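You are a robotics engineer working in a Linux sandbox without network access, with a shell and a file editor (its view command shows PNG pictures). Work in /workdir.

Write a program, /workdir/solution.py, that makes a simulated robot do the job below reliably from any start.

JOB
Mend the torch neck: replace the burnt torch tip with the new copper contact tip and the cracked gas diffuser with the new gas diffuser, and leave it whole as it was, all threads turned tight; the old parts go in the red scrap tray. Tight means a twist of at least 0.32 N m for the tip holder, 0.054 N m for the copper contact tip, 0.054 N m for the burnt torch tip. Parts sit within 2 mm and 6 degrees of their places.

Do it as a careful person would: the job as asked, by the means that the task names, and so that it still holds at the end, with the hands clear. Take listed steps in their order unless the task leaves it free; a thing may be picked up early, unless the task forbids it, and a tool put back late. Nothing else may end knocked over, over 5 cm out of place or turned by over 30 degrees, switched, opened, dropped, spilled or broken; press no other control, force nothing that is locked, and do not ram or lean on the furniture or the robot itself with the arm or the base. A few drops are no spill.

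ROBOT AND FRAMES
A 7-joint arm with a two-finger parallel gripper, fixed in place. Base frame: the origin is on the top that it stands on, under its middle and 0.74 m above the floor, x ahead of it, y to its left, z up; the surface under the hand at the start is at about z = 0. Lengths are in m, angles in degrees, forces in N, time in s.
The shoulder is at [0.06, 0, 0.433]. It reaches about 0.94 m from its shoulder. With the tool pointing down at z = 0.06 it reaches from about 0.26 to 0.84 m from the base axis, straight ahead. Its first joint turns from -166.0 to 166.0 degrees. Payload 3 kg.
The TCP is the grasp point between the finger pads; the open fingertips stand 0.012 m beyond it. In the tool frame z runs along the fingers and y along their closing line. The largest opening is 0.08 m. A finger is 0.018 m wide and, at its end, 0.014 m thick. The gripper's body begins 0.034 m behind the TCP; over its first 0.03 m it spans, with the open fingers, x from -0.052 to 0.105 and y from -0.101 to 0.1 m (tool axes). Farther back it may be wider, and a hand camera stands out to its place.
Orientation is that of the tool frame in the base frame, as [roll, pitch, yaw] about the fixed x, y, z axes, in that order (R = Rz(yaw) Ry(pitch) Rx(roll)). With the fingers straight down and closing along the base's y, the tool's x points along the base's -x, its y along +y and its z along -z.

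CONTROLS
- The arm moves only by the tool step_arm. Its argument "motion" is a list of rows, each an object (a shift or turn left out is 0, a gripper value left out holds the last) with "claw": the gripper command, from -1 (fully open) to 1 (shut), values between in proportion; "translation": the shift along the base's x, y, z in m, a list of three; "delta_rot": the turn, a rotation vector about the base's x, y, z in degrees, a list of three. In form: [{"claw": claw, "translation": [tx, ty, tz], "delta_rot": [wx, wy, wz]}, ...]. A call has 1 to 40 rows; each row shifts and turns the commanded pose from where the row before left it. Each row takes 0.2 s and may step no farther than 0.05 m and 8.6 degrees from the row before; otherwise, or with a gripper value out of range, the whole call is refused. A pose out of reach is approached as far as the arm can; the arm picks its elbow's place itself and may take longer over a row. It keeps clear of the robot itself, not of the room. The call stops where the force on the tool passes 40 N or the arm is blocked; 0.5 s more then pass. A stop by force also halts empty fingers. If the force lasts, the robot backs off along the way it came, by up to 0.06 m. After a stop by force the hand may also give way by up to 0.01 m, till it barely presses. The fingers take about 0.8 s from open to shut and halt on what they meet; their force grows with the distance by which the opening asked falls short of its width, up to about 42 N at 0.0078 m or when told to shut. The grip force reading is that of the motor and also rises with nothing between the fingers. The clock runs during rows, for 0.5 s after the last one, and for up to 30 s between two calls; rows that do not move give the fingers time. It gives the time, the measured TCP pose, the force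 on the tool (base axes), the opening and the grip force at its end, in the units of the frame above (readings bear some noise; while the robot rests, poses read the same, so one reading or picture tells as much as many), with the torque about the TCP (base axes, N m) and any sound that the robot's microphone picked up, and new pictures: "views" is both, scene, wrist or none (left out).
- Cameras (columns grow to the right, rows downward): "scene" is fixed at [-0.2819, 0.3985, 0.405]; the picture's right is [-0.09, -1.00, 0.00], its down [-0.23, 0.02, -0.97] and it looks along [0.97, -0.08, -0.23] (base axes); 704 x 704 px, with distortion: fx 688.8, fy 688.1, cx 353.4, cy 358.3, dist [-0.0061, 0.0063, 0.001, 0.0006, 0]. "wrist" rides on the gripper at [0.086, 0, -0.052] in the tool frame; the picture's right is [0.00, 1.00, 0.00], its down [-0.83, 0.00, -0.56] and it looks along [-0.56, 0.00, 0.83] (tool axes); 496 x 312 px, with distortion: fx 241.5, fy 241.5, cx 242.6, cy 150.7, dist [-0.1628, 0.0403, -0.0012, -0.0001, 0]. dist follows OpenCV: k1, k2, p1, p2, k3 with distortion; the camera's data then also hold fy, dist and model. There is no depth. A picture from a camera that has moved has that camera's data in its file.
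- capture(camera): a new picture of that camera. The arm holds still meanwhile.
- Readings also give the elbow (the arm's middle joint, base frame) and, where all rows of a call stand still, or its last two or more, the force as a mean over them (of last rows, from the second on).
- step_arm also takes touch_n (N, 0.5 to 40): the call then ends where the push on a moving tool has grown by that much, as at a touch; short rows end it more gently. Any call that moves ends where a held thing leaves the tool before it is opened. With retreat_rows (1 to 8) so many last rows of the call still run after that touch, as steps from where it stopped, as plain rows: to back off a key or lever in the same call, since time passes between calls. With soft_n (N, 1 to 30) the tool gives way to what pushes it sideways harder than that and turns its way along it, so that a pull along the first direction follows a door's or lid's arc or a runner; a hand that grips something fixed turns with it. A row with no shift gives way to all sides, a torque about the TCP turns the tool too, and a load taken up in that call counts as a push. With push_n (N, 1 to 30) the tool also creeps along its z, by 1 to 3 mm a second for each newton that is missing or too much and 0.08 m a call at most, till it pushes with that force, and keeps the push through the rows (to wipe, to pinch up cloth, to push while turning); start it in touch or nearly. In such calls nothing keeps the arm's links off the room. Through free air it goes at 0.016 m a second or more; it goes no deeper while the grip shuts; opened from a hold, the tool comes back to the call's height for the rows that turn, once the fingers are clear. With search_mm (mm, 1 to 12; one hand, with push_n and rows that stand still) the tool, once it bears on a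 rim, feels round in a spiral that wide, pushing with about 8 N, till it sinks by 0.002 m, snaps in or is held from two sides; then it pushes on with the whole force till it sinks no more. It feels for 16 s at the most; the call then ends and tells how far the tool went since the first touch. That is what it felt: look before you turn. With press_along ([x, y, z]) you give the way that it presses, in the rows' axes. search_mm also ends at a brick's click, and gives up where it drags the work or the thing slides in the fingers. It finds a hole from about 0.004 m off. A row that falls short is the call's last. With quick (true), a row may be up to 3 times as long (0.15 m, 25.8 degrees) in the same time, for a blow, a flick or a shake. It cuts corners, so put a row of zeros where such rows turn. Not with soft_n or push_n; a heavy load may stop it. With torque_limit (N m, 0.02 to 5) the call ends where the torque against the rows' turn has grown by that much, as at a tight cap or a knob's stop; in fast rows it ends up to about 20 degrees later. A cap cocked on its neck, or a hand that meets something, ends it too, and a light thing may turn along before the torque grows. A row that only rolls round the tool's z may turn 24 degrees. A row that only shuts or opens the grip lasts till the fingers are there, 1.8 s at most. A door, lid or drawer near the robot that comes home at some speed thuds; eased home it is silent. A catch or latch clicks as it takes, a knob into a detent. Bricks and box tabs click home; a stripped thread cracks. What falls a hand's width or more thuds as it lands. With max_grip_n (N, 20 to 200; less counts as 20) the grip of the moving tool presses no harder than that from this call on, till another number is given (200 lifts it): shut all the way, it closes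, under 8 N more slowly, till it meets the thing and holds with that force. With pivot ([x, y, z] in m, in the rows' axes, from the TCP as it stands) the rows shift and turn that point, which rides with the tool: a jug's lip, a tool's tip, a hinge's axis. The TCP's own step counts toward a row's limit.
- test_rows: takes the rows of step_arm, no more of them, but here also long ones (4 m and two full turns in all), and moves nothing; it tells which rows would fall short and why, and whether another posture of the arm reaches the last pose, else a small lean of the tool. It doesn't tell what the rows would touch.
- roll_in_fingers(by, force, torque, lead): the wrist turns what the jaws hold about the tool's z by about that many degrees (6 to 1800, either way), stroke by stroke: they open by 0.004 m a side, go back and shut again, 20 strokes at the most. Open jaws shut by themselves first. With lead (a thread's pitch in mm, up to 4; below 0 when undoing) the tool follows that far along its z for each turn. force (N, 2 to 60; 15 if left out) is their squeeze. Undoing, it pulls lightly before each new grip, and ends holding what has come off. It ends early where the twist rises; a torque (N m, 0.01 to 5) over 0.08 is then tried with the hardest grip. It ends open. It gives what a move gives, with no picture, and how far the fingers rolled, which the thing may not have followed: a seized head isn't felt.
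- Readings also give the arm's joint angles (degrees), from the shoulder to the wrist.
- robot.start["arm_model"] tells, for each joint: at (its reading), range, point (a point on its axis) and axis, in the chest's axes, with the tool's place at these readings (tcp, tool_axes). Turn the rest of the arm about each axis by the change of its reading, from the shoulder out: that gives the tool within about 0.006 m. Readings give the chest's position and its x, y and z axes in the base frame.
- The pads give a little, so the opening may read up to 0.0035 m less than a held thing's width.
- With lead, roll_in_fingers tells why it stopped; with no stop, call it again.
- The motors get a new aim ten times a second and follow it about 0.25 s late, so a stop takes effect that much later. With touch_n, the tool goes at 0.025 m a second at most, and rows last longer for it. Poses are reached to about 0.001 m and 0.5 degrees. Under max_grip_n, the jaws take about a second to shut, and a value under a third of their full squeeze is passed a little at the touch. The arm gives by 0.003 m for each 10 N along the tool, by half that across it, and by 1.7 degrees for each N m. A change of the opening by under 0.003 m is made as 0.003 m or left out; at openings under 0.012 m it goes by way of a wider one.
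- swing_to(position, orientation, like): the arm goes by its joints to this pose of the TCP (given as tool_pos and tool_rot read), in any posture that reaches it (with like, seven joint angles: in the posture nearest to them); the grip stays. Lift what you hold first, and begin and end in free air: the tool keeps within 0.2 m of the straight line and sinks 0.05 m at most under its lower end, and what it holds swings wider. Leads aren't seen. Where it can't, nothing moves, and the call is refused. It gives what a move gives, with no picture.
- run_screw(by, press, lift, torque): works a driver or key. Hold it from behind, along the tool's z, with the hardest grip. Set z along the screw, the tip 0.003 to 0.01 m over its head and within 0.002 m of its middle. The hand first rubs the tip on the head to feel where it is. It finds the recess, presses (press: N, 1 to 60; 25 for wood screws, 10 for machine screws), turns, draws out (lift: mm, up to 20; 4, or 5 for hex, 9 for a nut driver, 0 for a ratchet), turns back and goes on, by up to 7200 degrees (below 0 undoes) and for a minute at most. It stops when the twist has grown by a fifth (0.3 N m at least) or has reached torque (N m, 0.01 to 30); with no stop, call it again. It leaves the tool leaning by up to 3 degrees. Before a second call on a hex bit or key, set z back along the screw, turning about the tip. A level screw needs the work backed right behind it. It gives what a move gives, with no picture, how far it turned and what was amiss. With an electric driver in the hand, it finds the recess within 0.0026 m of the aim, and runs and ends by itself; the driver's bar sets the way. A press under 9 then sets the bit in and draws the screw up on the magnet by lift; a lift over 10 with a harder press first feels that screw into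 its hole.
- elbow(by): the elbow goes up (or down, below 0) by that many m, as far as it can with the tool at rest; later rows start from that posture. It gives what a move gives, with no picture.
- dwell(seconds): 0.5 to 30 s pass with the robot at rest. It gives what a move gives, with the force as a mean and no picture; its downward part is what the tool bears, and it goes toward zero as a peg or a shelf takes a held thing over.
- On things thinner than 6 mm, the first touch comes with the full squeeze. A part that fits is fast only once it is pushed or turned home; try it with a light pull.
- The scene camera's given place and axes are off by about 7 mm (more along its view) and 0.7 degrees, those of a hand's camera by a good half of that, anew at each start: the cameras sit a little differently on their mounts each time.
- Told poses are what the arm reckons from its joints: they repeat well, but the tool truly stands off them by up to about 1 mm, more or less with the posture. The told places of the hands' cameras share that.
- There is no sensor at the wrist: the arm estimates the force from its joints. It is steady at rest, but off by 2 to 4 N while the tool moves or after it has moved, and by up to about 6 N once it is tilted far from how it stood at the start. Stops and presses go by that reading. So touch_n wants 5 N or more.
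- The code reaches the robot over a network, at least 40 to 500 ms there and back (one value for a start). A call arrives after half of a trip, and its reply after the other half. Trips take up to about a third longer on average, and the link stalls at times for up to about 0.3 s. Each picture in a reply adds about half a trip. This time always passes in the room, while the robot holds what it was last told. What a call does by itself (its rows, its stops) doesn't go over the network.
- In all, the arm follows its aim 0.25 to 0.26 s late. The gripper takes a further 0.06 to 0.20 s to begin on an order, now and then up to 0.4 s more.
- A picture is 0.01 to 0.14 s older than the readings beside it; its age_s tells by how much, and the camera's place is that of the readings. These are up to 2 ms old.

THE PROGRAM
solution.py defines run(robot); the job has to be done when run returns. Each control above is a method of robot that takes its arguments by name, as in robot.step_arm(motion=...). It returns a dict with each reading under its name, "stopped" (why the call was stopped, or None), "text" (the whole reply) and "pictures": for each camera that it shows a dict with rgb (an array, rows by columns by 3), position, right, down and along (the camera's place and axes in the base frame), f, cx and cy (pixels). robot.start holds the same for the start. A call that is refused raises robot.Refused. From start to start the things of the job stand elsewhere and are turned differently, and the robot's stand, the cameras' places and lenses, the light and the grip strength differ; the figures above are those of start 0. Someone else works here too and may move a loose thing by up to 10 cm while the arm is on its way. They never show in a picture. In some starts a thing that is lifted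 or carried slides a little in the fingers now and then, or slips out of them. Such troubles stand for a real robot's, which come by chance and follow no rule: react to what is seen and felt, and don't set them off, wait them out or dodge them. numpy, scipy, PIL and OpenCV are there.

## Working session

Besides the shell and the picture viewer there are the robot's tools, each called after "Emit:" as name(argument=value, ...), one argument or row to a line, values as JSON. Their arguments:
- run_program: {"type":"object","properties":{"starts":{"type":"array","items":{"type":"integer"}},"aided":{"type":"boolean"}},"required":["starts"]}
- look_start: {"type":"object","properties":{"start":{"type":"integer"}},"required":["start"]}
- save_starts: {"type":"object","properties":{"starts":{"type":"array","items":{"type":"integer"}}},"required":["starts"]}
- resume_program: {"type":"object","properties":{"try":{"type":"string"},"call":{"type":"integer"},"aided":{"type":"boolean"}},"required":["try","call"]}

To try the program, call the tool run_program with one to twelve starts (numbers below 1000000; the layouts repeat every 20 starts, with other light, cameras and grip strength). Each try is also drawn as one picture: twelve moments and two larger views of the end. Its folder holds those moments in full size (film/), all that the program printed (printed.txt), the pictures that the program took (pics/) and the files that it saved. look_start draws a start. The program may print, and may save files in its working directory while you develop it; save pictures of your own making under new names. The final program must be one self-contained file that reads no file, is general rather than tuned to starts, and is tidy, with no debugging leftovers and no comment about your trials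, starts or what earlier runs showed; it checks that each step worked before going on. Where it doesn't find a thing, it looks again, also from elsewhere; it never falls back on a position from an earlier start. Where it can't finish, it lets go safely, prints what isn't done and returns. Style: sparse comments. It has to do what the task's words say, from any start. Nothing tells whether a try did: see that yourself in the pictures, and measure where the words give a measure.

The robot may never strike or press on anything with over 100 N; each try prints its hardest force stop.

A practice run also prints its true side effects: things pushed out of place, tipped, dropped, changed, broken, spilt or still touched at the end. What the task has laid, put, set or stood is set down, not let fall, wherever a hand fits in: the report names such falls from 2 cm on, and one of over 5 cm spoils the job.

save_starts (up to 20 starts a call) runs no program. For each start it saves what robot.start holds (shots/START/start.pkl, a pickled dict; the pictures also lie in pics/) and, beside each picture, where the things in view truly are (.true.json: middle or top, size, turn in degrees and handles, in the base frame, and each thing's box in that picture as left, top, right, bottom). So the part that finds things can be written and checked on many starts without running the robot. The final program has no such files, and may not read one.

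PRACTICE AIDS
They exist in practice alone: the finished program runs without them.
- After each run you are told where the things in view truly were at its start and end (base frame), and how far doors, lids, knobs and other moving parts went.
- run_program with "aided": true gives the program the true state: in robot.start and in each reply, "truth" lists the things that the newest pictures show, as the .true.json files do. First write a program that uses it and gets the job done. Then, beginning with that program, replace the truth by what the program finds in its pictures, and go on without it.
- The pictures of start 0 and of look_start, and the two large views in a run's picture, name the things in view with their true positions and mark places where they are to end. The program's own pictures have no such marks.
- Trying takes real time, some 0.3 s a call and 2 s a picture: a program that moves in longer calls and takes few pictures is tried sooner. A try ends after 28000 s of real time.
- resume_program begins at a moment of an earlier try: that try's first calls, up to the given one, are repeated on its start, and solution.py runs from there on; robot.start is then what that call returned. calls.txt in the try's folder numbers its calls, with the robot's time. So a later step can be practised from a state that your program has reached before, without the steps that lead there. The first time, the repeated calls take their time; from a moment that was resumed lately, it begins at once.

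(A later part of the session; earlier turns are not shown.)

```bash
cd /workdir && cat src/f_eyes.py
```

```text
# ---------------------------------------------------------------- looking

CAMERA, SIGHT = np.array([0.086, 0, -0.052]), np.array([-0.56, 0, 0.83])
NOZZLE_TOP, NOZZLE_BORE = 0.14, (0.0076, 0.0103)
BENCH_FRONT, BENCH_BACK, BENCH_SIDE = 0.355, 0.425, 0.69
PLATE_MARKS = [((0, -0.0305, PLATE_TOP), (0.036, 0.0075, 0.0002))]
PLATE_MARKS += [((x, y, 0.01), (0.0075, 0.002)) for x in (-0.048, 0.048) for y in (-0.028, 0.028)]
ROUND_THE_TOP = [(0, 0, 0, 0.05, -0.11), (0, 0, 0, 0, -0.03), (270, 0, 0, 0, -0.03), (270, 0, 0, -0.05, -0.11),
                 (225, -20, 0, 0, -0.04), (180, 0, 0, 0, -0.03), (180, 0, -0.04, 0.06, -0.1),
                 (135, 25, 0.03, 0, -0.04), (90, 0, 0, -0.06, -0.1), (90, 0, 0, 0, -0.03)]
MIMICS = {"copper": ["copper"], "brown": ["brown", "white"], "white": ["white", "brown"]}
TRAY_FLOOR = 0.004
TRAY_SIDES = [((0, 0, -0.013), (0.075, 0.055, 0.002)),
              ((0.073, 0, 0), (0.004, 0.056, 0.015)), ((-0.073, 0, 0), (0.004, 0.056, 0.015)),
              ((0, 0.053, 0), (0.076, 0.004, 0.015)), ((0, -0.053, 0), (0.076, 0.004, 0.015))]


class Eyes:
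    def __init__(self, robot, arm, parts):
        self.robot, self.arm, self.parts = robot, arm, parts
        self.fix = np.zeros(6)
        self.overviews = []
        self.torch = self.tray = self.bench = None

    def look(self):
        picture = self.robot.capture(camera="wrist")["pictures"]["wrist"]
        return View(picture, self.fix, (self.arm.place, self.arm.axes, self.arm.width))

    def look_down(self, place, beyond, pitch):
        way = bearing(place - self.arm.model.points[0])
        for less in (0, 0.04, 0.08):
            if self.arm.go(at_height(place + (beyond - less) * heading(way), HIGH), tool_axes(way, pitch)):
                return [self.look()]
        return []

    def look_at(self, target, nearest, earlier=(), ignore=(), steep=False):
        """Takes a picture of target from an open side unlike the earlier ones; None if there is none."""
        arm = self.arm
        distances = nearest + np.array([0, 0.03, 0.07, 0.13, 0.2])
        yaw, pitch, distance = grid(range(0, 360, 20), (15, 0, 30, -15), distances).T
        axes = np.array([tool_axes(*angles) for angles in zip(yaw, pitch)])
        sights = axes @ SIGHT
        places = target - distance[:, None] * sights - axes @ CAMERA
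        room, gaps = arm.ease(places, axes)
        gaps = np.minimum(gaps, clearance(fingers_at(places, axes, arm.width), arm.obstacles()))
        rays = target - np.linspace(0.03, distance, 30, axis=1)[..., None] * sights[:, None]
        open_view = clearance(np.dstack([rays, 0 * rays[..., 0]]), arm.obstacles(("bench", *ignore)), 0.025)
        cost = (20 * distance + np.abs(pitch - 10) / 60 + 150 * (0.025 - open_view) + 5 / np.maximum(room, 1)
                + np.abs(wrap(yaw - bearing(arm.axes[:, 0]))) / 150 + steep * np.abs(pitch - 30) / 8)
        for view in earlier:
            cost += 3 * np.maximum(0, 1 - norm(sights - unit(target - view.place)) / 0.5)
        some = np.flatnonzero((room > 5) & (gaps > 0.012) & (open_view > 0.003))
        return self.look() if arm.go_first([(places[i], axes[i]) for i in some[np.argsort(cost[some])][:12]]) else None

    def find_torch(self):
        """Looks out from near the base till two pictures agree on a place, then checks that from above."""
        guesses = torch_guesses(View(self.robot.start["pictures"]["scene"]))
        first = bearing(guesses[0] if guesses else self.arm.place)
        for way in first + np.array([0, 25, -25, 50, -50, 80, -80, 110, -110]):
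            if not self.arm.go(at_height(0.36 * heading(way), 0.38), tool_axes(way + 180)):
                continue
            fresh = torch_guesses(self.look())
            for place in fresh:
                agreed = any(norm(place - other) < 0.06 for other in guesses)
                for view in self.look_down(place, -0.04, 12) if agreed else []:
                    top, score = find_ring(view, at_height(place, NOZZLE_TOP), *NOZZLE_BORE, 0.05)
                    if score > 0.2:
                        return top, view
            guesses += fresh
        raise Failed("the torch was not found")

    def survey(self):
        """Finds the torch and what stands round it, and the error of the hand camera's mount."""
        arm = self.arm
        arm.solids["unseen"] = [Solid((0, 0, 0), (3, 3, 0.28))]
        if arm.place[2] < HIGH:
            arm.move(at_height(arm.place, HIGH), step=0.03)
        top, view = self.find_torch()
        self.torch = at_height(top, 0)
        self.overviews = [view] + self.look_down(top, 0.06, 30) + self.look_down(top, 0.16, 40)
        self.map_fixed_things([])
        del arm.solids["unseen"]
        arm.solids["neck"] = [post(top, 0.02, 0, NOZZLE_TOP + 0.003)]
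        self.map_fixed_things(self.calibrate())

    def map_fixed_things(self, close_views):
        solids = self.arm.solids
        rack = find_box(self.overviews, "blue", (0.053, 0.015, 0.008), self.torch)
        solids["rack"] = [rack] if rack else []
        solids.update(find_leaflet(self.overviews, self.torch) or {})
        solids["stand"] = find_stand(self.overviews + close_views, self.torch)
        self.map_tray(self.overviews)
        if "leaflet" in solids:
            back = solids["leaflet"][0].centre - self.torch
        else:
            back = np.cross(self.tray.centre - self.torch, UP) if self.tray else self.torch
        axes = solids["stand"][0].axes
        axes = axes if axes[:, 1] @ back > 0 else axes @ turn(180 * UP)
        self.bench = Solid(self.torch + axes @ [0, (BENCH_BACK - BENCH_FRONT) / 2, 0],
                           (BENCH_SIDE, (BENCH_BACK + BENCH_FRONT) / 2, 0.3), axes)
        solids["wall"] = [Solid(self.torch + axes @ [0, BENCH_BACK + 0.2, 0.6], (1.2, 0.2, 0.6), axes)]

    def floor(self, place):
        """The height of what lies under a place."""
        if self.tray and self.tray.distance(at_height(place, 0.015)) < 0:
            return TRAY_FLOOR
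        return max([0.0] + [solid.high[2] for name in ("stand", "rack") for solid in self.arm.solids[name]
                            if solid.distance(at_height(place, solid.centre[2])) < 0])

    def map_tray(self, views):
        tray = find_box(views, "red", (0.075, 0.055, 0.015), self.torch)
        if tray:
            self.tray = tray
            self.arm.solids["tray"] = [Solid(tray.centre + tray.axes @ shift, half, tray.axes)
                                       for shift, half in TRAY_SIDES]
        return tray is not None

    def locate_tray(self):
        for target in self.search_places(self.tray.centre if self.tray else self.torch):
            view = self.look_at(target, 0.3, ignore=("neck", "stand", "tray"))
            if view and self.map_tray([view]) and self.shows_tray(view):
                return
        raise Failed("the scrap tray was not found")

    def shows_tray(self, view):
        held = carried(self.arm.load, self.arm.place[None], self.arm.axes[None])[0, :, :3]
        free = ~view.fingers(12) & ~view.cover([held] if self.arm.holding else [], 6)
        expected, red = view.cover([self.tray.corners]) & free, view.colour("red") & free
        log("tray", expected.sum(), (red & expected).sum() / max(1, expected.sum()), (red & ~widen(expected, 8)).sum() / max(1, expected.sum()))
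        within, beyond = (red & expected).sum(), (red & ~widen(expected, 8)).sum()
        return within > 0.7 * expected.sum() and beyond < 0.08 * expected.sum()

    def search_places(self, last):
        ring = [self.torch + reach * heading(bearing(self.torch) + angle)
                for reach in (0.18, 0.32) for angle in range(0, 360, 60)]
        places = [at_height(last, 0)] + sorted([self.torch] + ring, key=lambda place: norm(place - last))
        return [place for place in places if 0.25 < norm(place) < 0.92 and self.bench.distance(place) < 0]

    def calibrate(self):
        """Looks at the nozzle's bore from all sides, which gives its place and the camera's error at once."""
        top = at_height(self.torch, NOZZLE_TOP)
        for further in (0, 30, -30):
            seen = []
            for yaw, pitch, *offset in ROUND_THE_TOP:
                axes = tool_axes(bearing(top) + yaw + further, pitch)
                if self.arm.go(top + axes @ offset, axes):
                    view = self.look()
                    edge = trace_bore(view, find_ring(view, top, *NOZZLE_BORE, 0.02)[0], NOZZLE_BORE[0])
                    if edge is not None:
                        seen.append((view, edge))
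            fix, middle, misfit = fit_mount(seen, top, NOZZLE_BORE[0]) if len(seen) > 5 else (None, None, np.inf)
            log("calibrated", len(seen), misfit)
            if misfit < 0.8:
                self.fix, self.torch = fix, at_height(middle, 0)
                views = [view for view, _ in seen]
                for view in views + self.overviews:
                    view.correct(fix)
                return views
            self.arm.untwist()
        raise Failed("the torch's place could not be measured")

    def covered(self, view, name, grow=0):
        return view.cover([solid.corners for solid in self.arm.solids.get(name, [])], grow)

    def shown(self, part, view):
        """The pixels that look like the part, those where other things hide or mimic it, and how it stands out."""
        unlike = [other.name for other in self.parts if other is part or other.colour not in MIMICS[part.colour]]
        solids = self.arm.obstacles(("bench", "stand", "tray", "rack", "leaflet foot", *unlike))
        hidden = view.fingers() | view.cover([solid.corners for solid in solids], 2)
        hidden |= view.colour("yellow") | view.colour("blue") | widen(view.colour("red"), 2)
        if part.colour == "copper":
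            return view.colour("copper") & ~hidden, hidden, view.copper / (view.light + 0.5)
        plate, block = self.arm.solids["stand"]
        hidden |= widen(view.tan > 0.55, 3) | view.cover([block.corners], 3) | self.covered(view, "rack", 3)
        on_plate, paper = view.cover([plate.corners], 3), self.covered(view, "leaflet foot", 6)
        if part.colour == "brown":
            hidden |= paper & widen(view.colour("paper"), 1)
            brown = (view.tan > np.where(on_plate, 0.19, 0.11)) & (view.light < 0.75) & ~hidden
            return widen(~widen(~brown, 1), 1), hidden, view.tan
        marks = [Solid(place, half).corners for place, half in PLATE_MARKS]
        hidden |= view.cover([self.torch + mark @ self.bench.axes.T for mark in marks], 2)
        hidden |= paper | widen(view.colour("copper"), 4)
        plain = np.median(view.light[on_plate & ~hidden]) if (on_plate & ~hidden).any() else 1
        contrast = np.where(on_plate, 0.12 * (view.light / plain - 1), cv2.GaussianBlur(view.warm, (0, 0), 1.0))
        white = (contrast > 0.065) & (view.warm > 0.04) & (view.warm < 0.28) & (view.blue > -0.25) & (view.light > 0.25)
        return white & ~hidden, hidden, contrast

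    def spot(self, part, views):
        """Places where the pictures show something of the part's colour and size, the likeliest first."""
        found = []
        for view in views:
            mask, hidden, _ = self.shown(part, view)
            ground = (np.abs(view.tan) < 0.07) & (view.light > 0.2)
            ground |= self.covered(view, "stand") | self.covered(view, "leaflet foot", 2)
            for blob in blobs(mask, 12):
                pixels = np.argwhere(blob)[:, ::-1]
                place = view.on_plane(view.straight(pixels.mean(0)), 0.5 * (part.half + part.radius) * UP)[0]
                size = len(pixels) * view.pixel_size(place) ** 2 / (4 * part.half * part.radius)
                narrow, wide = np.sqrt(np.abs(np.linalg.eigvalsh(np.cov(pixels.T)))) * view.pixel_size(place)
                if part.colour == "white" and (narrow < 0.35 * part.radius
                                               or np.percentile(view.tan[widen(blob, 2)], 90) > 0.24):
                    continue
                around = widen(blob, 7) & ~widen(blob, 3) & ~hidden
                if (0.15 < size < 2.3 and wide < 0.9 * np.hypot(part.half, part.radius) and 0.2 < norm(place) < 0.95
                        and self.bench.distance(place) < 0 and ground[around].sum() > 0.55 * around.sum() > 0):
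                    found.append((place, min(size, 0.7)))
        votes = [sum(weight for other, weight in found if norm(other - place) < 0.03) + own for place, own in found]
        places = []
        for i in np.argsort(votes)[::-1]:
            if all(norm(found[i][0] - other) > 0.03 for other in places):
                places.append(found[i][0])
        return places

    def in_tray(self, part):
        """Whether something as dark and as thick as this old part shows in the tray; if so, notes it there."""
        through = ("tray", *[other.name for other in self.parts])
        views = []
        for _ in range(2):
            view = self.tray and self.look_at(self.tray.centre, 0.17, views, through, steep=True)
            if not (view and self.shows_tray(view)):
                self.locate_tray()
                view = self.look_at(self.tray.centre, 0.17, views, through, steep=True)
            if view is None:
                break
            views.append(view)
            inside = view.cover([self.arm.solids["tray"][0].corners]) & ~view.fingers()
            dark = (inside & (view.warm < 0.7) & (view.warm > 0.1) & (view.light < 0.8)).astype(np.uint8)
            cv2.fillPoly(dark, cv2.findContours(dark, cv2.RETR_EXTERNAL, cv2.CHAIN_APPROX_SIMPLE)[0], 1)
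            _, depth, _, pixel = cv2.minMaxLoc(cv2.distanceTransform(dark, cv2.DIST_L2, 5))
            place = view.on_plane(view.straight(pixel), (TRAY_FLOOR + part.radius) * UP)[0]
            log("in tray", part.name, place, depth * view.pixel_size(place) / part.radius)
            if depth * view.pixel_size(place) > part.radius - 0.0027:
                if part.name not in self.arm.solids or norm((part.centre - place)[:2]) > 0.02:
                    part.centre = place
                    self.arm.solids[part.name] = [post(place, part.half, 0, 0.025)]
                return True
        return False

    def rims(self, part, views, centre):
        seen = []
        for view in views:
            mask, hidden, contrast = self.shown(part, view)
            reach = np.hypot(part.half, part.radius) + 0.008
            near = view.cover([post(centre, reach, max(0, centre[2] - reach), centre[2] + reach).corners])
            seen.append((view, outline(view, mask & near, contrast, hidden | ~near)))
        return [(view, rim) for view, rim in seen if rim is not None]

    def bores(self, part, views, top, within):
        """The middle of an upright part's bore near top, or None."""
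        seen = []
        for view in views:
            centre, score = find_ring(view, top, *part.bore, within)
            edge = trace_bore(view, centre, part.bore[0]) if score > 0.2 else None
            if edge is not None:
                seen.append((view, edge))
                guess = centre
        if len(seen) < min(2, len(views)):
            return None
        centre, misfit = fit_bore(seen, guess, part.bore[0], rise=0.004 if len(seen) > 1 else 0)
        return centre if misfit < 0.7 else None

    def fit(self, part, views, guess):
        """Sets the part's pose from close pictures, if they agree on one."""
        top = at_height(guess, self.floor(guess) + 2 * part.half)
        top = self.bores(part, views, top, 0.012 + part.half / 2) if part.bore else None
        if top is not None and top[2] > 2 * part.half - 0.004:
            part.centre, part.axis, part.end_known = at_height(top, max(top[2] - part.half, part.half)), UP, True
            return True
        seen = self.rims(part, views, guess)
        if len(seen) < 2:
            return False
        spread = seen[0][0].on_plane(seen[0][1], guess)
        longest = np.linalg.svd(spread - spread.mean(0), full_matrices=False)[2][0]
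        starts = [(guess, turn(angle * UP) @ longest) for angle in ((0, 45, 90, 135) if part.symmetric else (0, 90))]
        starts.append((at_height(guess, part.half), UP))
        centre, axis, misfit = min((part.fit(seen, *start) for start in starts), key=lambda fit: fit[2])
        if not part.symmetric:
            evidence = sum(np.log(part.fit([one], centre, -axis, True)[2] / part.fit([one], centre, axis, True)[2])
                           for one in seen)
            centre, axis, misfit = part.fit(seen, centre, axis if evidence > 0 else -axis)
            part.end_known = abs(evidence) > 0.6

        upright = abs(axis[2]) > 0.7
        plane = UP if upright else 1 - UP
        height = self.floor(centre) + (part.half if upright else part.radius)
        resting = part.fit(seen, at_height(centre, height), unit(axis * plane), True)
        log("fit", centre, axis, misfit, "resting", *resting)
        if resting[2] < misfit + 0.12 or (abs(centre[2] - height) < 0.002 and norm(axis - resting[1]) < 0.1):
            centre, axis = resting[:2]
        bottom = np.vstack(part.pieces(centre, axis))[:, 2].min()
        if misfit > (0.9 if part.colour == "copper" else 1.25) or not -0.004 < bottom < 0.045:
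            return False
        part.centre, part.axis = centre, UP if part.symmetric and axis[2] < -0.99 else axis
        return True

    def measure(self, part, guess):
        """Goes round the part for close pictures, following it if it rolls; False if it is not there."""
        tried, views, misses = [], [], 0
        while misses < (3 if views else 2) and len(tried) < 9:
            self.arm.solids[part.name] = [post(guess, part.half + 0.005, 0, 2 * part.half if part.bore else 0.02)]
            view = self.look_at(guess, 0.105 + part.half, tried[-4:], (part.name,))
            if view is None:
                break
            tried.append(view)
            place = min(self.spot(part, [view]), key=lambda place: norm(place - guess), default=None)
            if place is None or norm(place - guess) > 0.16:
                misses += 1
                continue
            if norm((place - guess)[:2]) > 0.012 + part.half / 2:
                views = []
            views.append(view)
            guess = place if len(views) == 1 else (guess + place) / 2
            if len(views) >= 3 and self.fit(part, views[-3:], guess):
                self.arm.solids[part.name] = [part.solid()]
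                return True
        del self.arm.solids[part.name]
        return False

    def locate(self, part):
        """Measures a loose part where it was last seen, or else searches the bench for it."""
        if self.arm.width < 0.06:
            self.arm.spread(0.07)
        if part.name in self.arm.solids and self.measure(part, part.centre):
            return
        for target in self.search_places(self.torch if part.centre is None else part.centre):
            view = self.look_at(target, 0.3, ignore=("neck", "stand"))
            for guess in self.spot(part, [view] if view else [])[:2]:
                if self.measure(part, guess):
                    return
        raise Failed(f"the {part.name} was not found")

    def still_there(self, part):
        """Looks from where the hand is; how far the part lies from where it was measured (endless if unseen)."""
        view, unseen = self.look(), np.full(3, np.inf)
        if part.upright and part.bore:
            top = self.bores(part, [view], part.centre + part.half * UP, 0.01)
            return unseen if top is None else at_height(top - part.centre, 0)
        seen = self.rims(part, [view], part.centre)
        if not seen:
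            return unseen
        centre, axis, misfit = part.fit(seen, part.centre, part.axis, True)
        return at_height(centre - part.centre, 0) if misfit < 1.3 and norm(axis - part.axis) < 0.2 else unseen

    def top_end_error(self, part, centre):
        """How far across the line of sight the held part's top end shows from where it would, upright at centre."""
        view = self.look()
        expected = view.cover(part.pieces(centre, UP))
        near, tint = widen(expected, 30), view.warm - view.blue
        coppery = (tint > np.median(tint[near & ~widen(expected, 15)]) + 0.25) & (view.blue > -1.6 * view.warm)
        patches = blobs(near & coppery, 100, 2)
        patch = max(patches, key=lambda patch: (patch & expected).sum(), default=None)
        if patch is None:
            return np.inf
        upward = unit(view.pixels(centre + 0.01 * UP) - view.pixels(centre))[::-1]
        ends = [(np.argwhere(mask) @ upward).max() for mask in (patch, expected)]
        log("top end", (ends[0] - ends[1]) * view.pixel_size(centre + part.half * UP))
        return abs(ends[0] - ends[1]) * view.pixel_size(centre + part.half * UP)

    def free_spots(self, part):
        """Places on bare bench with room for the hand, the handiest first."""
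        places = self.torch + grid(*[np.arange(-0.3, 0.31, 0.02)] * 2, [0])
        places = places[(norm(places) > 0.36) & (norm(places) < 0.74) & (self.bench.distance(places) < -0.13)]
        disc = np.vstack([reach * heading(np.arange(0, 360, 15)) for reach in np.arange(0.005, 0.06, 0.01)])
        maps = [cv2.medianBlur((view.colour("bench") & ~view.fingers()).astype(np.uint8), 5) for view in self.overviews]
        bare = np.max([view.sample(image, places[:, None] + disc, 0).mean(1)
                       for view, image in zip(self.overviews, maps)], 0) > 0.99
        balls = np.stack([np.column_stack([places + height * UP, 0 * places[:, 0]]) for height in (0.02, 0.1)], 1)
        gaps = clearance(balls, self.arm.obstacles(("bench", part.name)), 0.13)
        outward = (places - self.torch) @ unit(self.torch)
        cost = 3 * (0.13 - gaps) + 0.5 * norm(places - self.torch) + 0.3 * np.abs(norm(places) - 0.52)
        cost += np.maximum(0, 0.13 - np.abs(outward)) if part.half > 0.03 else 0
        some = np.flatnonzero(bare & (gaps > 0.04))
        return places[some[np.argsort(cost[some])]]
```

```bash
cd /workdir && ls runs | tail -14 && cat runs/040_start389/printed.txt && cat sm.sh && cat src/dbg.py src/res.py && tail -60 runs/040_start389/log.txt | cut -c1-260
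```

```text
033_start209
034_start208
040_start208
040_start304
040_start343
040_start348
040_start351
040_start353
040_start362
040_start372
040_start376
040_start383
040_start389
040_start395
Going on, though the cracked diffuser was not found.
Not done: put the cracked diffuser in the scrap tray.
#!/usr/bin/env python3
# very compact summary of run logs
import sys,re
for d in sys.argv[1:]:
    o=[]; last=None; looks=0
    for l in open(d+'/log.txt'):
        l=l.strip(); w=l.split()
        if l.startswith('look'): looks+=1
        if l.startswith('====='): o.append('\n '+w[1][:8] if w[1].startswith('fit_d') else '#'+w[1][:8])
        elif l.startswith('calibrated'): o.append('cal %s %.2f'%(w[1],float(w[2])))
        elif re.match('DROPPED|AGAIN|INJECT|UNTWIST|STOP',l): o.append('**'+l)
        elif re.match('mount left|after search|felt|top end',l): o.append('%s %.1f'%(w[0][0],1000*float(w[-1])))
        elif l.startswith('in tray'): o.append('tray %.2f'%float(w[-1]))
        elif l.startswith('> measure'): o.append('meas%s%s/%d'%('' if ' True [' in l else '-NO','?' if 'end False' in l else '',looks))
        elif l.startswith('> still'): o.append('st '+('None' if 'None' in l or 'inf' in l else '%.1f'%(1000*sum(float(x)**2 for x in re.findall(r'-?[\d.]+(?:e-?\d+)?',l.split('[')[1].split(']')[0]))**.5)))
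        elif 'inhand err' in l:
            e=[float(x) for x in re.findall(r'-?[\d.]+',l.split('err')[1])]
            if max(map(abs,e))>2.6 and (last is None or max(abs(a-b) for a,b in zip(e,last))>2): o.append('SLIDE %s %s'%(w[1],e))
            last=e
        if l.startswith(('> ','=====','in tray','.')) and not 'look_at' in l: looks=0
        if l.startswith('.'):
            m=re.search(r'rolled: (-?\d+)',l)
            if m: o.append(m.group(1)+('T' if 'torque asked' in l else ''))
            for k in ('leant','thud','crack','passed its','blocked','nudge>shut','swing','untwist'):
                if k in l: o.append('!'+k+w[0])
    print(d.split('/')[-1],' '.join(o))


import pickle, time, builtins, sys
_log=open('log.txt','w',buffering=1)
def log(*a):
    with np.printoptions(precision=4,suppress=True): builtins.print(*[round(x,4) if isinstance(x,float) else x for x in a],file=_log)
_SHORT={'copper contact tip':'TIP','new gas diffuser':'DIF','copper torch nozzle':'NOZ','burnt torch tip':'otip','cracked gas diffuser':'odif'}
_PART={'new tip':'copper contact tip','new diffuser':'new gas diffuser','nozzle':'copper torch nozzle','burnt tip':'burnt torch tip','cracked diffuser':'cracked gas diffuser'}
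_last={}; _job=[None]; _calls=[0]
def tr(r):
    j=_job[0]
    for t in r.get('truth',[]):
        s='%s yaw %s tilt %s'%(t.get('centre'),t.get('yaw'),t.get('tilt'))
        if _last.get(t['name'])!=s and 'centre' in t:
            _last[t['name']]=s
            if j and j.arm.holding and j.grasp and _PART.get(j.grasp.part.name)==t['name'] and 'tool_rot' in r:
                R=Rotation.from_euler('xyz',r['tool_rot'],degrees=True).as_matrix()
                s+=' inhand err %s'%np.round(1000*((np.array(t['centre'])-r['tool_pos'])@R-j.grasp.offset),1)
            log('     TRUE',_SHORT.get(t['name'],t['name']),s)
_read=Arm.read
def read(self,r,trust):
    skip=("joints allow a turn about the tool's z of",'mean force','t','tool_pos','tool_rot','wrist_force','torque','width','grip_force','joint angles','elbow','chest position','chest axes','stops so far')
    extra=[l.replace('the force on the tool changed by as much as was asked','TOUCH').split('; the commanded pose')[0][:260] for l in r['text'].split('\n') if l.split(':')[0] not in skip]
    f=sys._getframe(1); names=[]
    while f and len(names)<7 and f.f_code.co_name!='persist': names.append(f.f_code.co_name); f=f.f_back
    log('  .%d'%_calls[0],'>'.join(n for n in names[::-1] if n not in('send','line','<genexpr>','new','stay'))[-26:],'t',r['t'],r['tool_pos'],[round(a) for a in r['tool_rot']],'F',r['wrist_force'],'w',r['width'],*extra)
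    tr(r)
    return _read(self,r,trust)
Arm.read=read
_n=[0]
def look(self):
    r=self.robot.capture(camera="wrist"); tr(r); _n[0]+=1; log('  look',_n[0],[round(q) for q in self.arm.joints])
    g=_job[0].grasp if self.arm.holding else None
    pickle.dump((r['pictures']['wrist'],self.fix,(self.arm.place,self.arm.axes,self.arm.width),r.get('truth'),self.eyes_state(),g and (g.part.name,g.offset,g.along)),open('look%03d.pkl'%_n[0],'wb'))
    return View(r["pictures"]["wrist"], self.fix, (self.arm.place, self.arm.axes, self.arm.width))
Eyes.look=look
Eyes.eyes_state=lambda self:(self.torch,{k:[(s.centre,s.half,s.axes) for s in g] for k,g in self.arm.solids.items()})
def _wrap(cls,name,show):
    old=getattr(cls,name)
    def new(self,*a,**k):
        t0=time.time(); r=old(self,*a,**k)
        with np.printoptions(precision=4,suppress=True): log(' >',name,show(self,a,r),'%.1fs'%(time.time()-t0))
        return r
    setattr(cls,name,new)
_wrap(Eyes,'measure',lambda s,a,r:'%s %s %s %s end %s'%(a[0].name,r,a[0].centre,a[0].axis,a[0].end_known))
_wrap(Eyes,'still_there',lambda s,a,r:str(r))
_wrap(Eyes,'survey',lambda s,a,r:'%s %s'%(s.torch,s.fix))
_wrap(Job,'hover',lambda s,a,r:r and '%s off %s along %s open %.3f'%(r.part.name,r.offset,r.along,r.opening))
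class _Robot:
    def __init__(s,r): s._r=r
    def __getattr__(s,k):
        v=getattr(s._r,k)
        if k in('start','Refused'): return v
        def call(*a,**kw):
            _calls[0]+=1
            return v(*a,**kw)
        return call
_init=Job.__init__
def _jinit(self,robot): _init(self,_Robot(robot)); _job[0]=self
Job.__init__=_jinit


_go=Arm.untwist
def untwist(self):
    log('UNTWIST from',np.round(self.joints)); r=_go(self); log('UNTWIST',r,np.round(self.joints)); return r
Arm.untwist=untwist
  .227 ount>take>close_on>descend t 698.0 [0.433, 0.2744, 0.0576] [-180, 0, -15] F [0.9, -0.9, 0.8] w 0.0407
  .228 ke>close_on>descend>settle t 698.9 [0.4328, 0.2744, 0.0578] [-180, 0, -15] F [0.9, -0.9, 0.8] w 0.0407
  .229 ke>close_on>descend>settle t 699.8 [0.4335, 0.2736, 0.0587] [-180, 0, -15] F [1.5, -0.6, 0.9] w 0.0407
  .230 ke>close_on>descend>settle t 700.6 [0.4336, 0.2736, 0.0574] [180, 0, -15] F [2.8, -0.6, 1.1] w 0.0407
  .231 ke>close_on>descend>settle t 701.5 [0.433, 0.2746, 0.059] [180, 0, -15] F [0.3, -0.9, 0.4] w 0.0407
  .232 ount>take>close_on>descend t 703.8 [0.4327, 0.2736, 0.0508] [-180, 0, -15] F [0.3, -1.2, -0.3] w 0.0407
  .233 e>mount>take>close_on>shut t 705.5 [0.4327, 0.2736, 0.051] [-180, 0, -15] F [0.8, -1.6, 0.4] w 0.0266
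     TRUE NOZ [0.433, 0.273, 0.039] yaw 94.0 tilt 0
  .234 fit_nozzle>mount>take>move t 707.3 [0.432, 0.2733, 0.1029] [-180, 0, -15] F [0.5, -0.5, -1.3] w 0.0266
     TRUE NOZ [0.432, 0.273, 0.091] yaw 94.0 tilt 0 inhand err [ 0.1  0.3 -1.1]
  .235 reached><lambda>>go>travel t 713.0 [0.3536, 0.4941, 0.2092] [-180, 0, -15] F [0.9, 0.1, -0.5] w 0.0266
     TRUE NOZ [0.354, 0.494, 0.197] yaw 94.0 tilt 0 inhand err [ 0.4  0.  -0.8]
  .236 >first_reached><lambda>>go t 714.0 [0.3544, 0.4945, 0.2099] [-180, 0, -15] F [0.8, -0.3, -1.1] w 0.0266 out of reach, approached as far as the arm can: row 1
     TRUE NOZ [0.355, 0.494, 0.198] yaw 94.0 tilt 0 inhand err [ 0.7  0.4 -1.1]
elbow [ 36.1  26.   22.8 121.7 -17.3  35.2 -94.2] [ 36.1  26.   22.8 121.7 -17.3  35.2 -94.2] [ 36.1  26.   22.9 121.5 -17.2  35.3 -94.3]
  .237 fit_nozzle>mount>descend t 714.9 [0.3533, 0.4949, 0.2057] [-180, 0, -15] F [-0.6, -1.2, 0.9] w 0.0266
     TRUE NOZ [0.354, 0.495, 0.194] yaw 93.0 tilt 0 inhand err [ 0.6 -0.3 -1.3]
  .238 ozzle>mount>descend>settle t 715.7 [0.3533, 0.4949, 0.2059] [-180, 0, -15] F [-0.6, -1.3, 0.9] w 0.0266
  .239 ozzle>mount>descend>settle t 716.6 [0.3541, 0.4939, 0.2066] [-180, 0, -15] F [0.5, -1.0, 0.0] w 0.0266
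     TRUE NOZ [0.354, 0.494, 0.195] yaw 93.0 tilt 0 inhand err [-0.1 -0.1 -1.4]
  .240 ozzle>mount>descend>settle t 717.5 [0.3536, 0.4947, 0.2055] [180, 0, -15] F [0.4, -0.7, -1.2] w 0.0266
     TRUE NOZ [0.354, 0.495, 0.194] yaw 94.0 tilt 0 inhand err [ 0.3 -0.4 -1.5]
  .241 ozzle>mount>descend>settle t 718.4 [0.3536, 0.4948, 0.2063] [180, 0, -15] F [1.5, -0.1, -0.7] w 0.0266
  .242 fit_nozzle>mount>descend t 727.0 [0.3536, 0.4946, 0.1664] [180, 0, -15] F [0.4, 1.2, 0.2] w 0.0263
     TRUE NOZ [0.354, 0.494, 0.154] yaw 94.0 tilt 0 inhand err [ 0.6  0.5 -0.6]
  .243 fit_nozzle>mount>descend t 735.7 [0.3542, 0.4945, 0.1278] [180, 0, -15] F [1.1, -0.3, 3.1] w 0.0263
     TRUE NOZ [0.354, 0.495, 0.116] yaw 92.0 tilt 1 inhand err [-0.3 -0.5 -1.2]
  .244 fit_nozzle>mount>descend t 738.5 [0.3539, 0.4946, 0.1204] [180, 0, -15] F [1.4, -0.7, 1.5] w 0.0263 stopped in row 10: TOUCH
     TRUE NOZ [0.354, 0.495, 0.108] yaw 92.0 tilt 1 inhand err [ 0.  -0.4 -0.6]
mount left 0.0064
after search 0.0064
  .245 fit_nozzle>press t 740.8 [0.3542, 0.4948, 0.1194] [180, 0, -15] F [0.8, -2.1, 9.7] w 0.0263
     TRUE NOZ [0.354, 0.495, 0.108] yaw 91.0 tilt 1 inhand err [-0.2 -0.2 -1.6]
  .246 fit_nozzle>press t 743.0 [0.354, 0.4957, 0.1128] [180, 0, -15] F [-1.7, -6.5, 21.0] w 0.0263 heard: snap
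     TRUE neck insulator [0.354, 0.495, 0.07] yaw 45.0 tilt 0
     TRUE NOZ [0.354, 0.495, 0.101] yaw 91.0 tilt 1 inhand err [ 0.2  0.7 -1.2]
  .247 fit_nozzle>press t 744.3 [0.3539, 0.4957, 0.1128] [180, 0, -15] F [-1.3, -5.9, 18.8] w 0.0263
  .248 fit_nozzle>press t 745.8 [0.3538, 0.4956, 0.1127] [-180, 0, -15] F [3.0, 1.3, 2.3] w 0.0263
     TRUE NOZ [0.354, 0.495, 0.101] yaw 91.0 tilt 0 inhand err [ 0.3  0.6 -1.3]
  .249 zle>release>let_go>open_to t 747.1 [0.3527, 0.4947, 0.1119] [-180, 0, -15] F [2.0, -0.7, 0.7] w 0.0414
  .250 nozzle>release>let_go>move t 748.9 [0.3521, 0.494, 0.1643] [-180, 0, -15] F [-0.9, -1.2, -0.2] w 0.0414
  .251 fit_nozzle>stands_at>shut t 750.8 [0.3522, 0.4941, 0.1643] [-180, 0, -15] F [-0.9, -1.0, 0.0] w 0.0
  .252 reached><lambda>>go>travel t 752.1 [0.353, 0.4937, 0.1816] [180, 0, -20] F [0.0, -0.9, 0.6] w 0.0
  .253 >first_reached><lambda>>go t 753.1 [0.353, 0.4938, 0.1814] [180, 0, -20] F [-0.1, -0.9, 0.7] w 0.0 out of reach, approached as far as the arm can: row 1
elbow [ 38.7  29.2  19.9 121.  -17.8  32.8 -88.3] [ 38.7  29.2  19.9 121.  -17.8  32.8 -88.3] [ 38.7  29.3  19.9 121.  -17.8  32.8 -88.4]
  .254 t_nozzle>stands_at>descend t 754.2 [0.3542, 0.4947, 0.1763] [-180, 0, -20] F [0.2, -0.7, 2.5] w 0.0
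  .255 t_nozzle>stands_at>descend t 760.5 [0.3544, 0.4948, 0.1525] [-180, 0, -20] F [0.1, -0.6, 1.7] w 0.0 stopped in row 28: TOUCH
  .256 fit_nozzle>stands_at>move t 761.8 [0.3531, 0.4938, 0.1818] [-180, 0, -20] F [1.9, -0.1, 1.1] w 0.0
felt 0.14 0.0005
  .257 ached>reach>spread>open_to t 765.9 [0.3532, 0.494, 0.1817] [-180, 0, -20] F [1.9, -0.3, 1.1] w 0.0414
  .258 st_reached>reach>go>travel t 768.8 [0.3533, 0.4946, 0.1659] [-180, 0, -90] F [0.7, -1.0, 1.1] w 0.0414
 > hover nozzle off [ 0.    -0.     0.013] along [ 0.  0. -1.] open 0.041 4.1s
  .259 _on_torch>close_on>descend t 771.5 [0.3536, 0.4944, 0.1195] [-180, 0, -90] F [0.4, 0.3, 0.5] w 0.0414
  .260 ch>close_on>descend>settle t 772.3 [0.3535, 0.4944, 0.1198] [-180, 0, -90] F [0.5, 0.2, 0.5] w 0.0414
  .261 _on_torch>close_on>descend t 774.2 [0.3535, 0.4944, 0.114] [-180, 0, -90] F [0.9, -1.1, 0.3] w 0.0414
  .262 rip_on_torch>close_on>shut t 776.1 [0.3537, 0.4946, 0.1142] [180, 0, -90] F [1.9, -0.8, 1.0] w 0.027
  .263 zle>release>let_go>open_to t 777.4 [0.3537, 0.4946, 0.1141] [180, 0, -90] F [1.5, -1.2, 0.7] w 0.041
  .264 nozzle>release>let_go>move t 779.2 [0.3531, 0.4947, 0.1658] [180, 0, -90] F [1.9, -0.7, 0.4] w 0.041
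  .265 ule>>run>finish>clear_hand t 781.5 [0.3531, 0.4942, 0.2061] [180, 0, -90] F [1.3, 0.1, -0.1] w 0.041
  .266 n_code><module>>run>finish t 782.6 [0.3533, 0.4941, 0.24] [180, 0, -90] F [1.7, -0.4, -0.4] w 0.041
```

```bash
cd /workdir && grep -n -E "odif|=====|NOZ" runs/040_start389/log.txt | cut -c1-150 | head -70; cat src/b_arm.py
```

```text
4:     TRUE NOZ [0.353, 0.495, 0.101] yaw 45.0 tilt 0
12:     TRUE odif [0.353, 0.495, 0.097] yaw 45.0 tilt 0
50:===== remove_nozzle
61:     TRUE NOZ [0.353, 0.495, 0.111] yaw 45.0 tilt 1 inhand err [ 0.2 -0.2  0.3]
63:     TRUE NOZ [0.353, 0.496, 0.197] yaw 45.0 tilt 1 inhand err [0.7 0.  0.5]
65:     TRUE NOZ [0.433, 0.275, 0.074] yaw 95.0 tilt 1 inhand err [0.8 0.3 0.4]
67:     TRUE NOZ [0.433, 0.274, 0.05] yaw 95.0 tilt 1 inhand err [0.2 0.1 0.4]
69:     TRUE NOZ [0.434, 0.275, 0.039] yaw 95.0 tilt 0 inhand err [-0.2  0.2  0.1]
71:     TRUE NOZ [0.433, 0.275, 0.039] yaw 95.0 tilt 0
73:===== scrap
109:===== scrap
179:===== tighten_holder
193:===== fit_diffuser
245:===== fit_tip
308:===== fit_nozzle
313:     TRUE odif [0.433, 0.274, 0.01] yaw 95.0 tilt 0
332:     TRUE NOZ [0.433, 0.273, 0.039] yaw 94.0 tilt 0
334:     TRUE NOZ [0.432, 0.273, 0.091] yaw 94.0 tilt 0 inhand err [ 0.1  0.3 -1.1]
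336:     TRUE NOZ [0.354, 0.494, 0.197] yaw 94.0 tilt 0 inhand err [ 0.4  0.  -0.8]
338:     TRUE NOZ [0.355, 0.494, 0.198] yaw 94.0 tilt 0 inhand err [ 0.7  0.4 -1.1]
341:     TRUE NOZ [0.354, 0.495, 0.194] yaw 93.0 tilt 0 inhand err [ 0.6 -0.3 -1.3]
344:     TRUE NOZ [0.354, 0.494, 0.195] yaw 93.0 tilt 0 inhand err [-0.1 -0.1 -1.4]
346:     TRUE NOZ [0.354, 0.495, 0.194] yaw 94.0 tilt 0 inhand err [ 0.3 -0.4 -1.5]
349:     TRUE NOZ [0.354, 0.494, 0.154] yaw 94.0 tilt 0 inhand err [ 0.6  0.5 -0.6]
351:     TRUE NOZ [0.354, 0.495, 0.116] yaw 92.0 tilt 1 inhand err [-0.3 -0.5 -1.2]
353:     TRUE NOZ [0.354, 0.495, 0.108] yaw 92.0 tilt 1 inhand err [ 0.  -0.4 -0.6]
357:     TRUE NOZ [0.354, 0.495, 0.108] yaw 91.0 tilt 1 inhand err [-0.2 -0.2 -1.6]
360:     TRUE NOZ [0.354, 0.495, 0.101] yaw 91.0 tilt 1 inhand err [ 0.2  0.7 -1.2]
363:     TRUE NOZ [0.354, 0.495, 0.101] yaw 91.0 tilt 0 inhand err [ 0.3  0.6 -1.3]


# ---------------------------------------------------------------- motion

HIGH = 0.36


class Arm:
    def __init__(self, robot):
        self.robot = robot
        self.model = Kinematics(robot.start)
        self.solids = {"bench": [BENCH], "pedestal": [PEDESTAL]}
        self.claw = -1.0
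        self.load = np.zeros((0, 4))
        self.read(robot.start, 1.0)

    def read(self, reply, trust):
        """Takes a reply in; trust is how far the commanded pose is taken to be the measured one."""
        self.reply = reply
        self.place = np.array(reply["tool_pos"], float)
        self.axes = Rotation.from_euler("xyz", reply["tool_rot"], degrees=True).as_matrix()
        self.joints = np.array(reply["joint angles"], float)
        self.force = np.array(reply.get("mean force", reply["wrist_force"]), float)
        self.width = reply["width"]
        if trust == 1 or reply["stopped"]:
            self.aim, self.aim_axes = self.place, self.axes
        else:
            self.aim = self.aim + trust * (self.place - self.aim)
            self.aim_axes = turn(trust * turn_between(self.aim_axes, self.axes)) @ self.aim_axes
        if self.holding and (self.width < 0.003 or "left the tool" in (reply["stopped"] or "")):
            self.load = np.zeros((0, 4))
            raise Dropped
        return reply

    @property
    def holding(self):
        return len(self.load) > 0

    def obstacles(self, ignore=()):
        return [solid for name, group in self.solids.items() if name not in ignore for solid in group]

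    def send(self, places, axes, trust=0.4, **options):
        """Passes through the poses, a row for each; returns why it stopped, if it did."""
        for first in range(0, len(places), 40):
            rows = []
            for place, frame in zip(places[first:first + 40], axes[first:first + 40]):
                rows.append({"claw": self.claw, "translation": (place - self.aim).tolist(),
                             "delta_rot": turn_between(self.aim_axes, frame).tolist()})
                self.aim, self.aim_axes = place, frame
            try:
                reply = self.robot.step_arm(motion=rows, **options)
            except self.robot.Refused as why:
                self.aim, self.aim_axes = self.place, self.axes
                raise Blocked(f"a move was refused ({why})") from why
            if self.read(reply, trust)["stopped"]:
                return reply["stopped"]
        return None

    def stay(self, rows=3, **options):
        return self.send([self.aim] * rows, [self.aim_axes] * rows, trust=0, **options)

    def line(self, place, axes=None, step=0.01, **options):
        swing = np.zeros(3) if axes is None else turn_between(self.aim_axes, axes)
        count = int(max(1, np.ceil(norm(place - self.aim) / step - 1e-6), np.ceil(norm(swing) / 6)))
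        share = np.arange(1, count + 1)[:, None] / count
        return self.send(self.aim + share * (place - self.aim), turn(share * swing) @ self.aim_axes, **options)

    def move(self, place, axes=None, step=0.01):
        for _ in range(3):
            if self.line(place, axes, step):
                break
            if norm(self.place - place) < 0.004:
                return
            self.aim, self.aim_axes = self.place, self.axes
        raise Blocked(f"the hand did not get where it was sent ({self.reply['stopped'] or 'it fell short'})")

    def settle(self, place, axes, within):
        for _ in range(4):
            if norm(self.place - place) < within and norm(turn_between(self.axes, axes)) < 0.7:
                break
            self.line(self.aim + 0.7 * (place - self.place),
                      turn(0.5 * turn_between(self.axes, axes)) @ self.aim_axes, trust=0)
        self.aim, self.aim_axes = self.place, self.axes

    def press(self, force, rows=8, **options):
        self.stay(rows, push_n=force, press_along=[0, 0, -1], **options)
        self.aim, self.aim_axes = self.place, self.axes
        return self.reply["text"]

    def open_to(self, opening):
        self.load = np.zeros((0, 4))
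        self.claw = float(np.clip(1 - opening / 0.04, -1, 1))
        self.stay(2)

    def spread(self, opening):
        """Sets the opening of the empty fingers, after rising to where there is room for that."""
        widths = np.linspace(self.width, opening, 8)
        for place in self.place + np.outer((0, 0.02, 0.05, 0.1, 0.2), UP):
            sweep = fingers_at(np.tile(place, (8, 1)), np.tile(self.axes, (8, 1, 1)), widths)
            free = clearance(sweep, self.obstacles()).min() > 0.005
            if free and (place[2] == self.place[2] or self.go(place, self.axes)):
                return self.open_to(opening)
        raise Blocked("there was no room to open the fingers")

    def shut(self, force):
        self.claw = 1.0
        self.stay(4, max_grip_n=force)
        return self.width

    def gaps(self, places, axes, joints):
        """The gap to each of the things (columns) at each pose (rows)."""
        balls = carried(np.vstack([HAND, finger_balls(self.width), self.load]), places, axes)
        balls = np.concatenate([balls, self.model.link_balls(joints)], 1)
        return np.column_stack([clearance(balls, group) for group in self.solids.values()])

    def ease(self, places, axes):
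        """For each pose, the room left in the joints (degrees) and the gap round the arm and the hand's body."""
        joints, room = self.model.posture(places, axes)
        balls = np.concatenate([carried(HAND, places, axes), self.model.link_balls(joints)], 1)
        return room, clearance(balls, self.obstacles())

    def can_go_on(self, joints, axes, places):
        """For each posture, whether the forearm is clear, and stays clear and in reach on through the places."""
        good = clearance(self.model.link_balls(joints), self.obstacles()) > 0.005
        for place in places:
            joints, room = self.model.solve(place, axes, joints, 8)
            good &= (room > 2) & (clearance(self.model.link_balls(joints), self.obstacles()) > 0.005)
        return good

    def paths(self, place, axes):
        """Ways to a pose, the low and short ones first."""
        begin, end = yaw_and_lean(self.aim_axes), yaw_and_lean(axes)
        spin = wrap(end[0] - begin[0])
        stride = 0.016 if self.holding else 0.04
        top = max(self.aim[2], place[2])
        middle = (self.aim + place) / 2
        aside = np.cross(UP, heading(bearing(place - self.aim)))
        bends = [0 * UP, 0.1 * aside, -0.1 * aside]
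        for level, bend, way in itertools.product(
                [None, top, top + 0.012] + [z for z in (0.09, 0.13, 0.17, 0.24, 0.32, 0.4) if z > top + 0.02],
                bends, (spin, spin - 360 * np.sign(spin))):
            end[0] = begin[0] + way
            if level is None:
                corners = [(self.aim, 0), (middle + bend, 0.5), (place, 1)]
            else:
                corners = [(self.aim, 0), (at_height(self.aim, level), 0), (at_height(middle + bend, level), 0.5),
                           (at_height(place, level), 1), (place, 1)]
            states = []
            for (p, u), (q, v) in zip(corners, corners[1:]):
                count = int(np.ceil(max(norm(q - p) / stride, (v - u) * (abs(way) + norm((end - begin)[1:])) / 8)))
                states += list(np.linspace([*p, *(begin + u * (end - begin))],
                                           [*q, *(begin + v * (end - begin))], count + 1)[1:])
            yield np.array(states or [[*place, *end]])

    def route(self, place, axes, then=()):
        """A clear way to the pose, after which the places in then are within reach too; or None."""
        paths = sorted(self.paths(place, axes), key=len)
        rows = len(paths[-1])
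        states = np.array([np.vstack([p, np.tile(p[-1], (rows - len(p), 1))]) for p in paths])
        joints, good = np.tile(self.joints, (len(paths), 1)), np.ones(len(paths), bool)
        least, twist = min(2, self.model.room(self.joints) - 1), max(75, abs(self.joints[2]) + 5)
        track = [joints]
        for state in np.swapaxes(states, 0, 1):
            joints, room = self.model.solve(state[:, :3], from_yaw_and_lean(state[:, 3:]), joints, 3)
            good &= (room > least) & (np.abs(joints[:, 2]) < twist)
            track.append(joints)
            if not good.any():
                return None
        best, most = None, -np.inf
        for i in np.flatnonzero(good & self.can_go_on(joints, axes, then)):
            places, frames = paths[i][:, :3], from_yaw_and_lean(paths[i][:, 3:])
            way = np.array(track)[:len(places) + 1, i]
            halves = np.vstack([[(self.aim + places[0]) / 2], (places[1:] + places[:-1]) / 2])
            before = np.vstack([[self.aim_axes], frames[:-1]])
            between = turn(turn_between(before, frames) / 2) @ before
            checked = np.vstack([[self.aim], halves, places])
            gaps = self.gaps(checked, np.vstack([[self.aim_axes], between, frames]),
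                             np.vstack([way[:1], (way[1:] + way[:-1]) / 2, way[1:]]))
            if gaps[-1].min() < 0.002 or (gaps < np.minimum(gaps[[0, -1]].min(0), 0.008) - 0.001).any():
                continue
            wanted = np.minimum(gaps[0] + 0.15 * norm(checked - self.aim)[:, None],
                                gaps[-1] + 0.15 * norm(checked - place)[:, None])
            slack = (gaps - np.minimum(wanted - 0.001, 0.016)).min()
            if slack > most:
                best, most = (places, frames), slack
            if slack >= 0:
                break
        return best if most > -0.01 else None

    def swing(self, place, axes):
        """Goes by the joints to the plain posture at a pose high over the bench."""
        joints, room = self.model.posture(place[None], axes[None])
        if room[0] < 3 or min(self.place[2], place[2]) < HIGH - 0.01 or self.ease(place[None], axes[None])[1][0] < 0.02:
            return False
        angles = Rotation.from_matrix(axes).as_euler("xyz", degrees=True).tolist()
        try:
            self.read(self.robot.swing_to(position=place.tolist(), orientation=angles, like=joints[0].tolist()), 1)
        except self.robot.Refused:
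            return False
        return norm(self.place - place) < 0.01

    def high_poses(self):
        """Poses high over the bench: straight above, then those that the shoulder gives with the wrist as it is."""
        yield at_height(self.place, HIGH), self.axes
        yield at_height(0.5 * heading(bearing(self.place)), HIGH), tool_axes(yaw_and_lean(self.axes)[0])
        for bend, share in itertools.product((95, 120, 75), (0, 0.5)):
            joints = np.tile(self.joints, (30, 1))
            joints[:, 1:4] = grid(np.linspace(60, -27, 30), [share * self.joints[2]], [bend])
            places, axes = self.model.forward(joints)[:2]
            high = np.minimum(places[:, 2], carried(HAND, places, axes)[..., 2].min(1)) > HIGH
            for i in np.flatnonzero(high)[:1]:
                back = turn((bearing(self.place) - bearing(places[i])) * UP)
                yield back @ places[i], back @ axes[i]

    def untwist(self):
        """Rises and takes the plain posture, in the middle of the joints' ranges."""
        way = bearing(self.place)
        return (any(self.travel(*pose) for pose in self.high_poses())
                and self.swing(at_height(0.55 * heading(way), HIGH), tool_axes(way + 150)))

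    def travel(self, place, axes, then=()):
        way = self.route(place, axes, then)
        if way is None:
            return False
        if self.send(*way):
            raise Blocked(f"the arm was held up on its way ({self.reply['stopped']})")
        if norm(self.place - place) > 0.006:
            self.aim, self.aim_axes = self.place, self.axes
            return False
        return True

    def go(self, place, axes, then=()):
        """Travels to the pose by a clear way; False if there is none."""
        if not self.travel(place, axes, then):
            return self.swing(place, axes)
        if abs(self.joints[2]) > 18 and self.axes[2, 2] < -0.7:
            postures = self.model.elbow_sweep(self.joints)
            if self.can_go_on(postures, axes, then).all():
                self.read(self.robot.elbow(by=0.1), 1)
                log("elbow", postures[0], postures[np.abs(postures - self.joints).max(1).argmin()], self.joints)
        return self.can_go_on(self.joints[None], axes, then)[0]

    def first_reached(self, options, reach):
        """The first of the options for which reach works, from the plain posture if need be; or None."""
        found = next(filter(reach, options), None)
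        if found is None and options and self.untwist():
            found = next(filter(reach, options), None)
        return found

    def go_first(self, poses, above=0.0):
        """Travels to above the first of the poses that there is a way to, and gives it; None if there is none."""
        return self.first_reached(poses, lambda pose: self.go(pose[0] + above * UP, pose[1], [pose[0]]))
```

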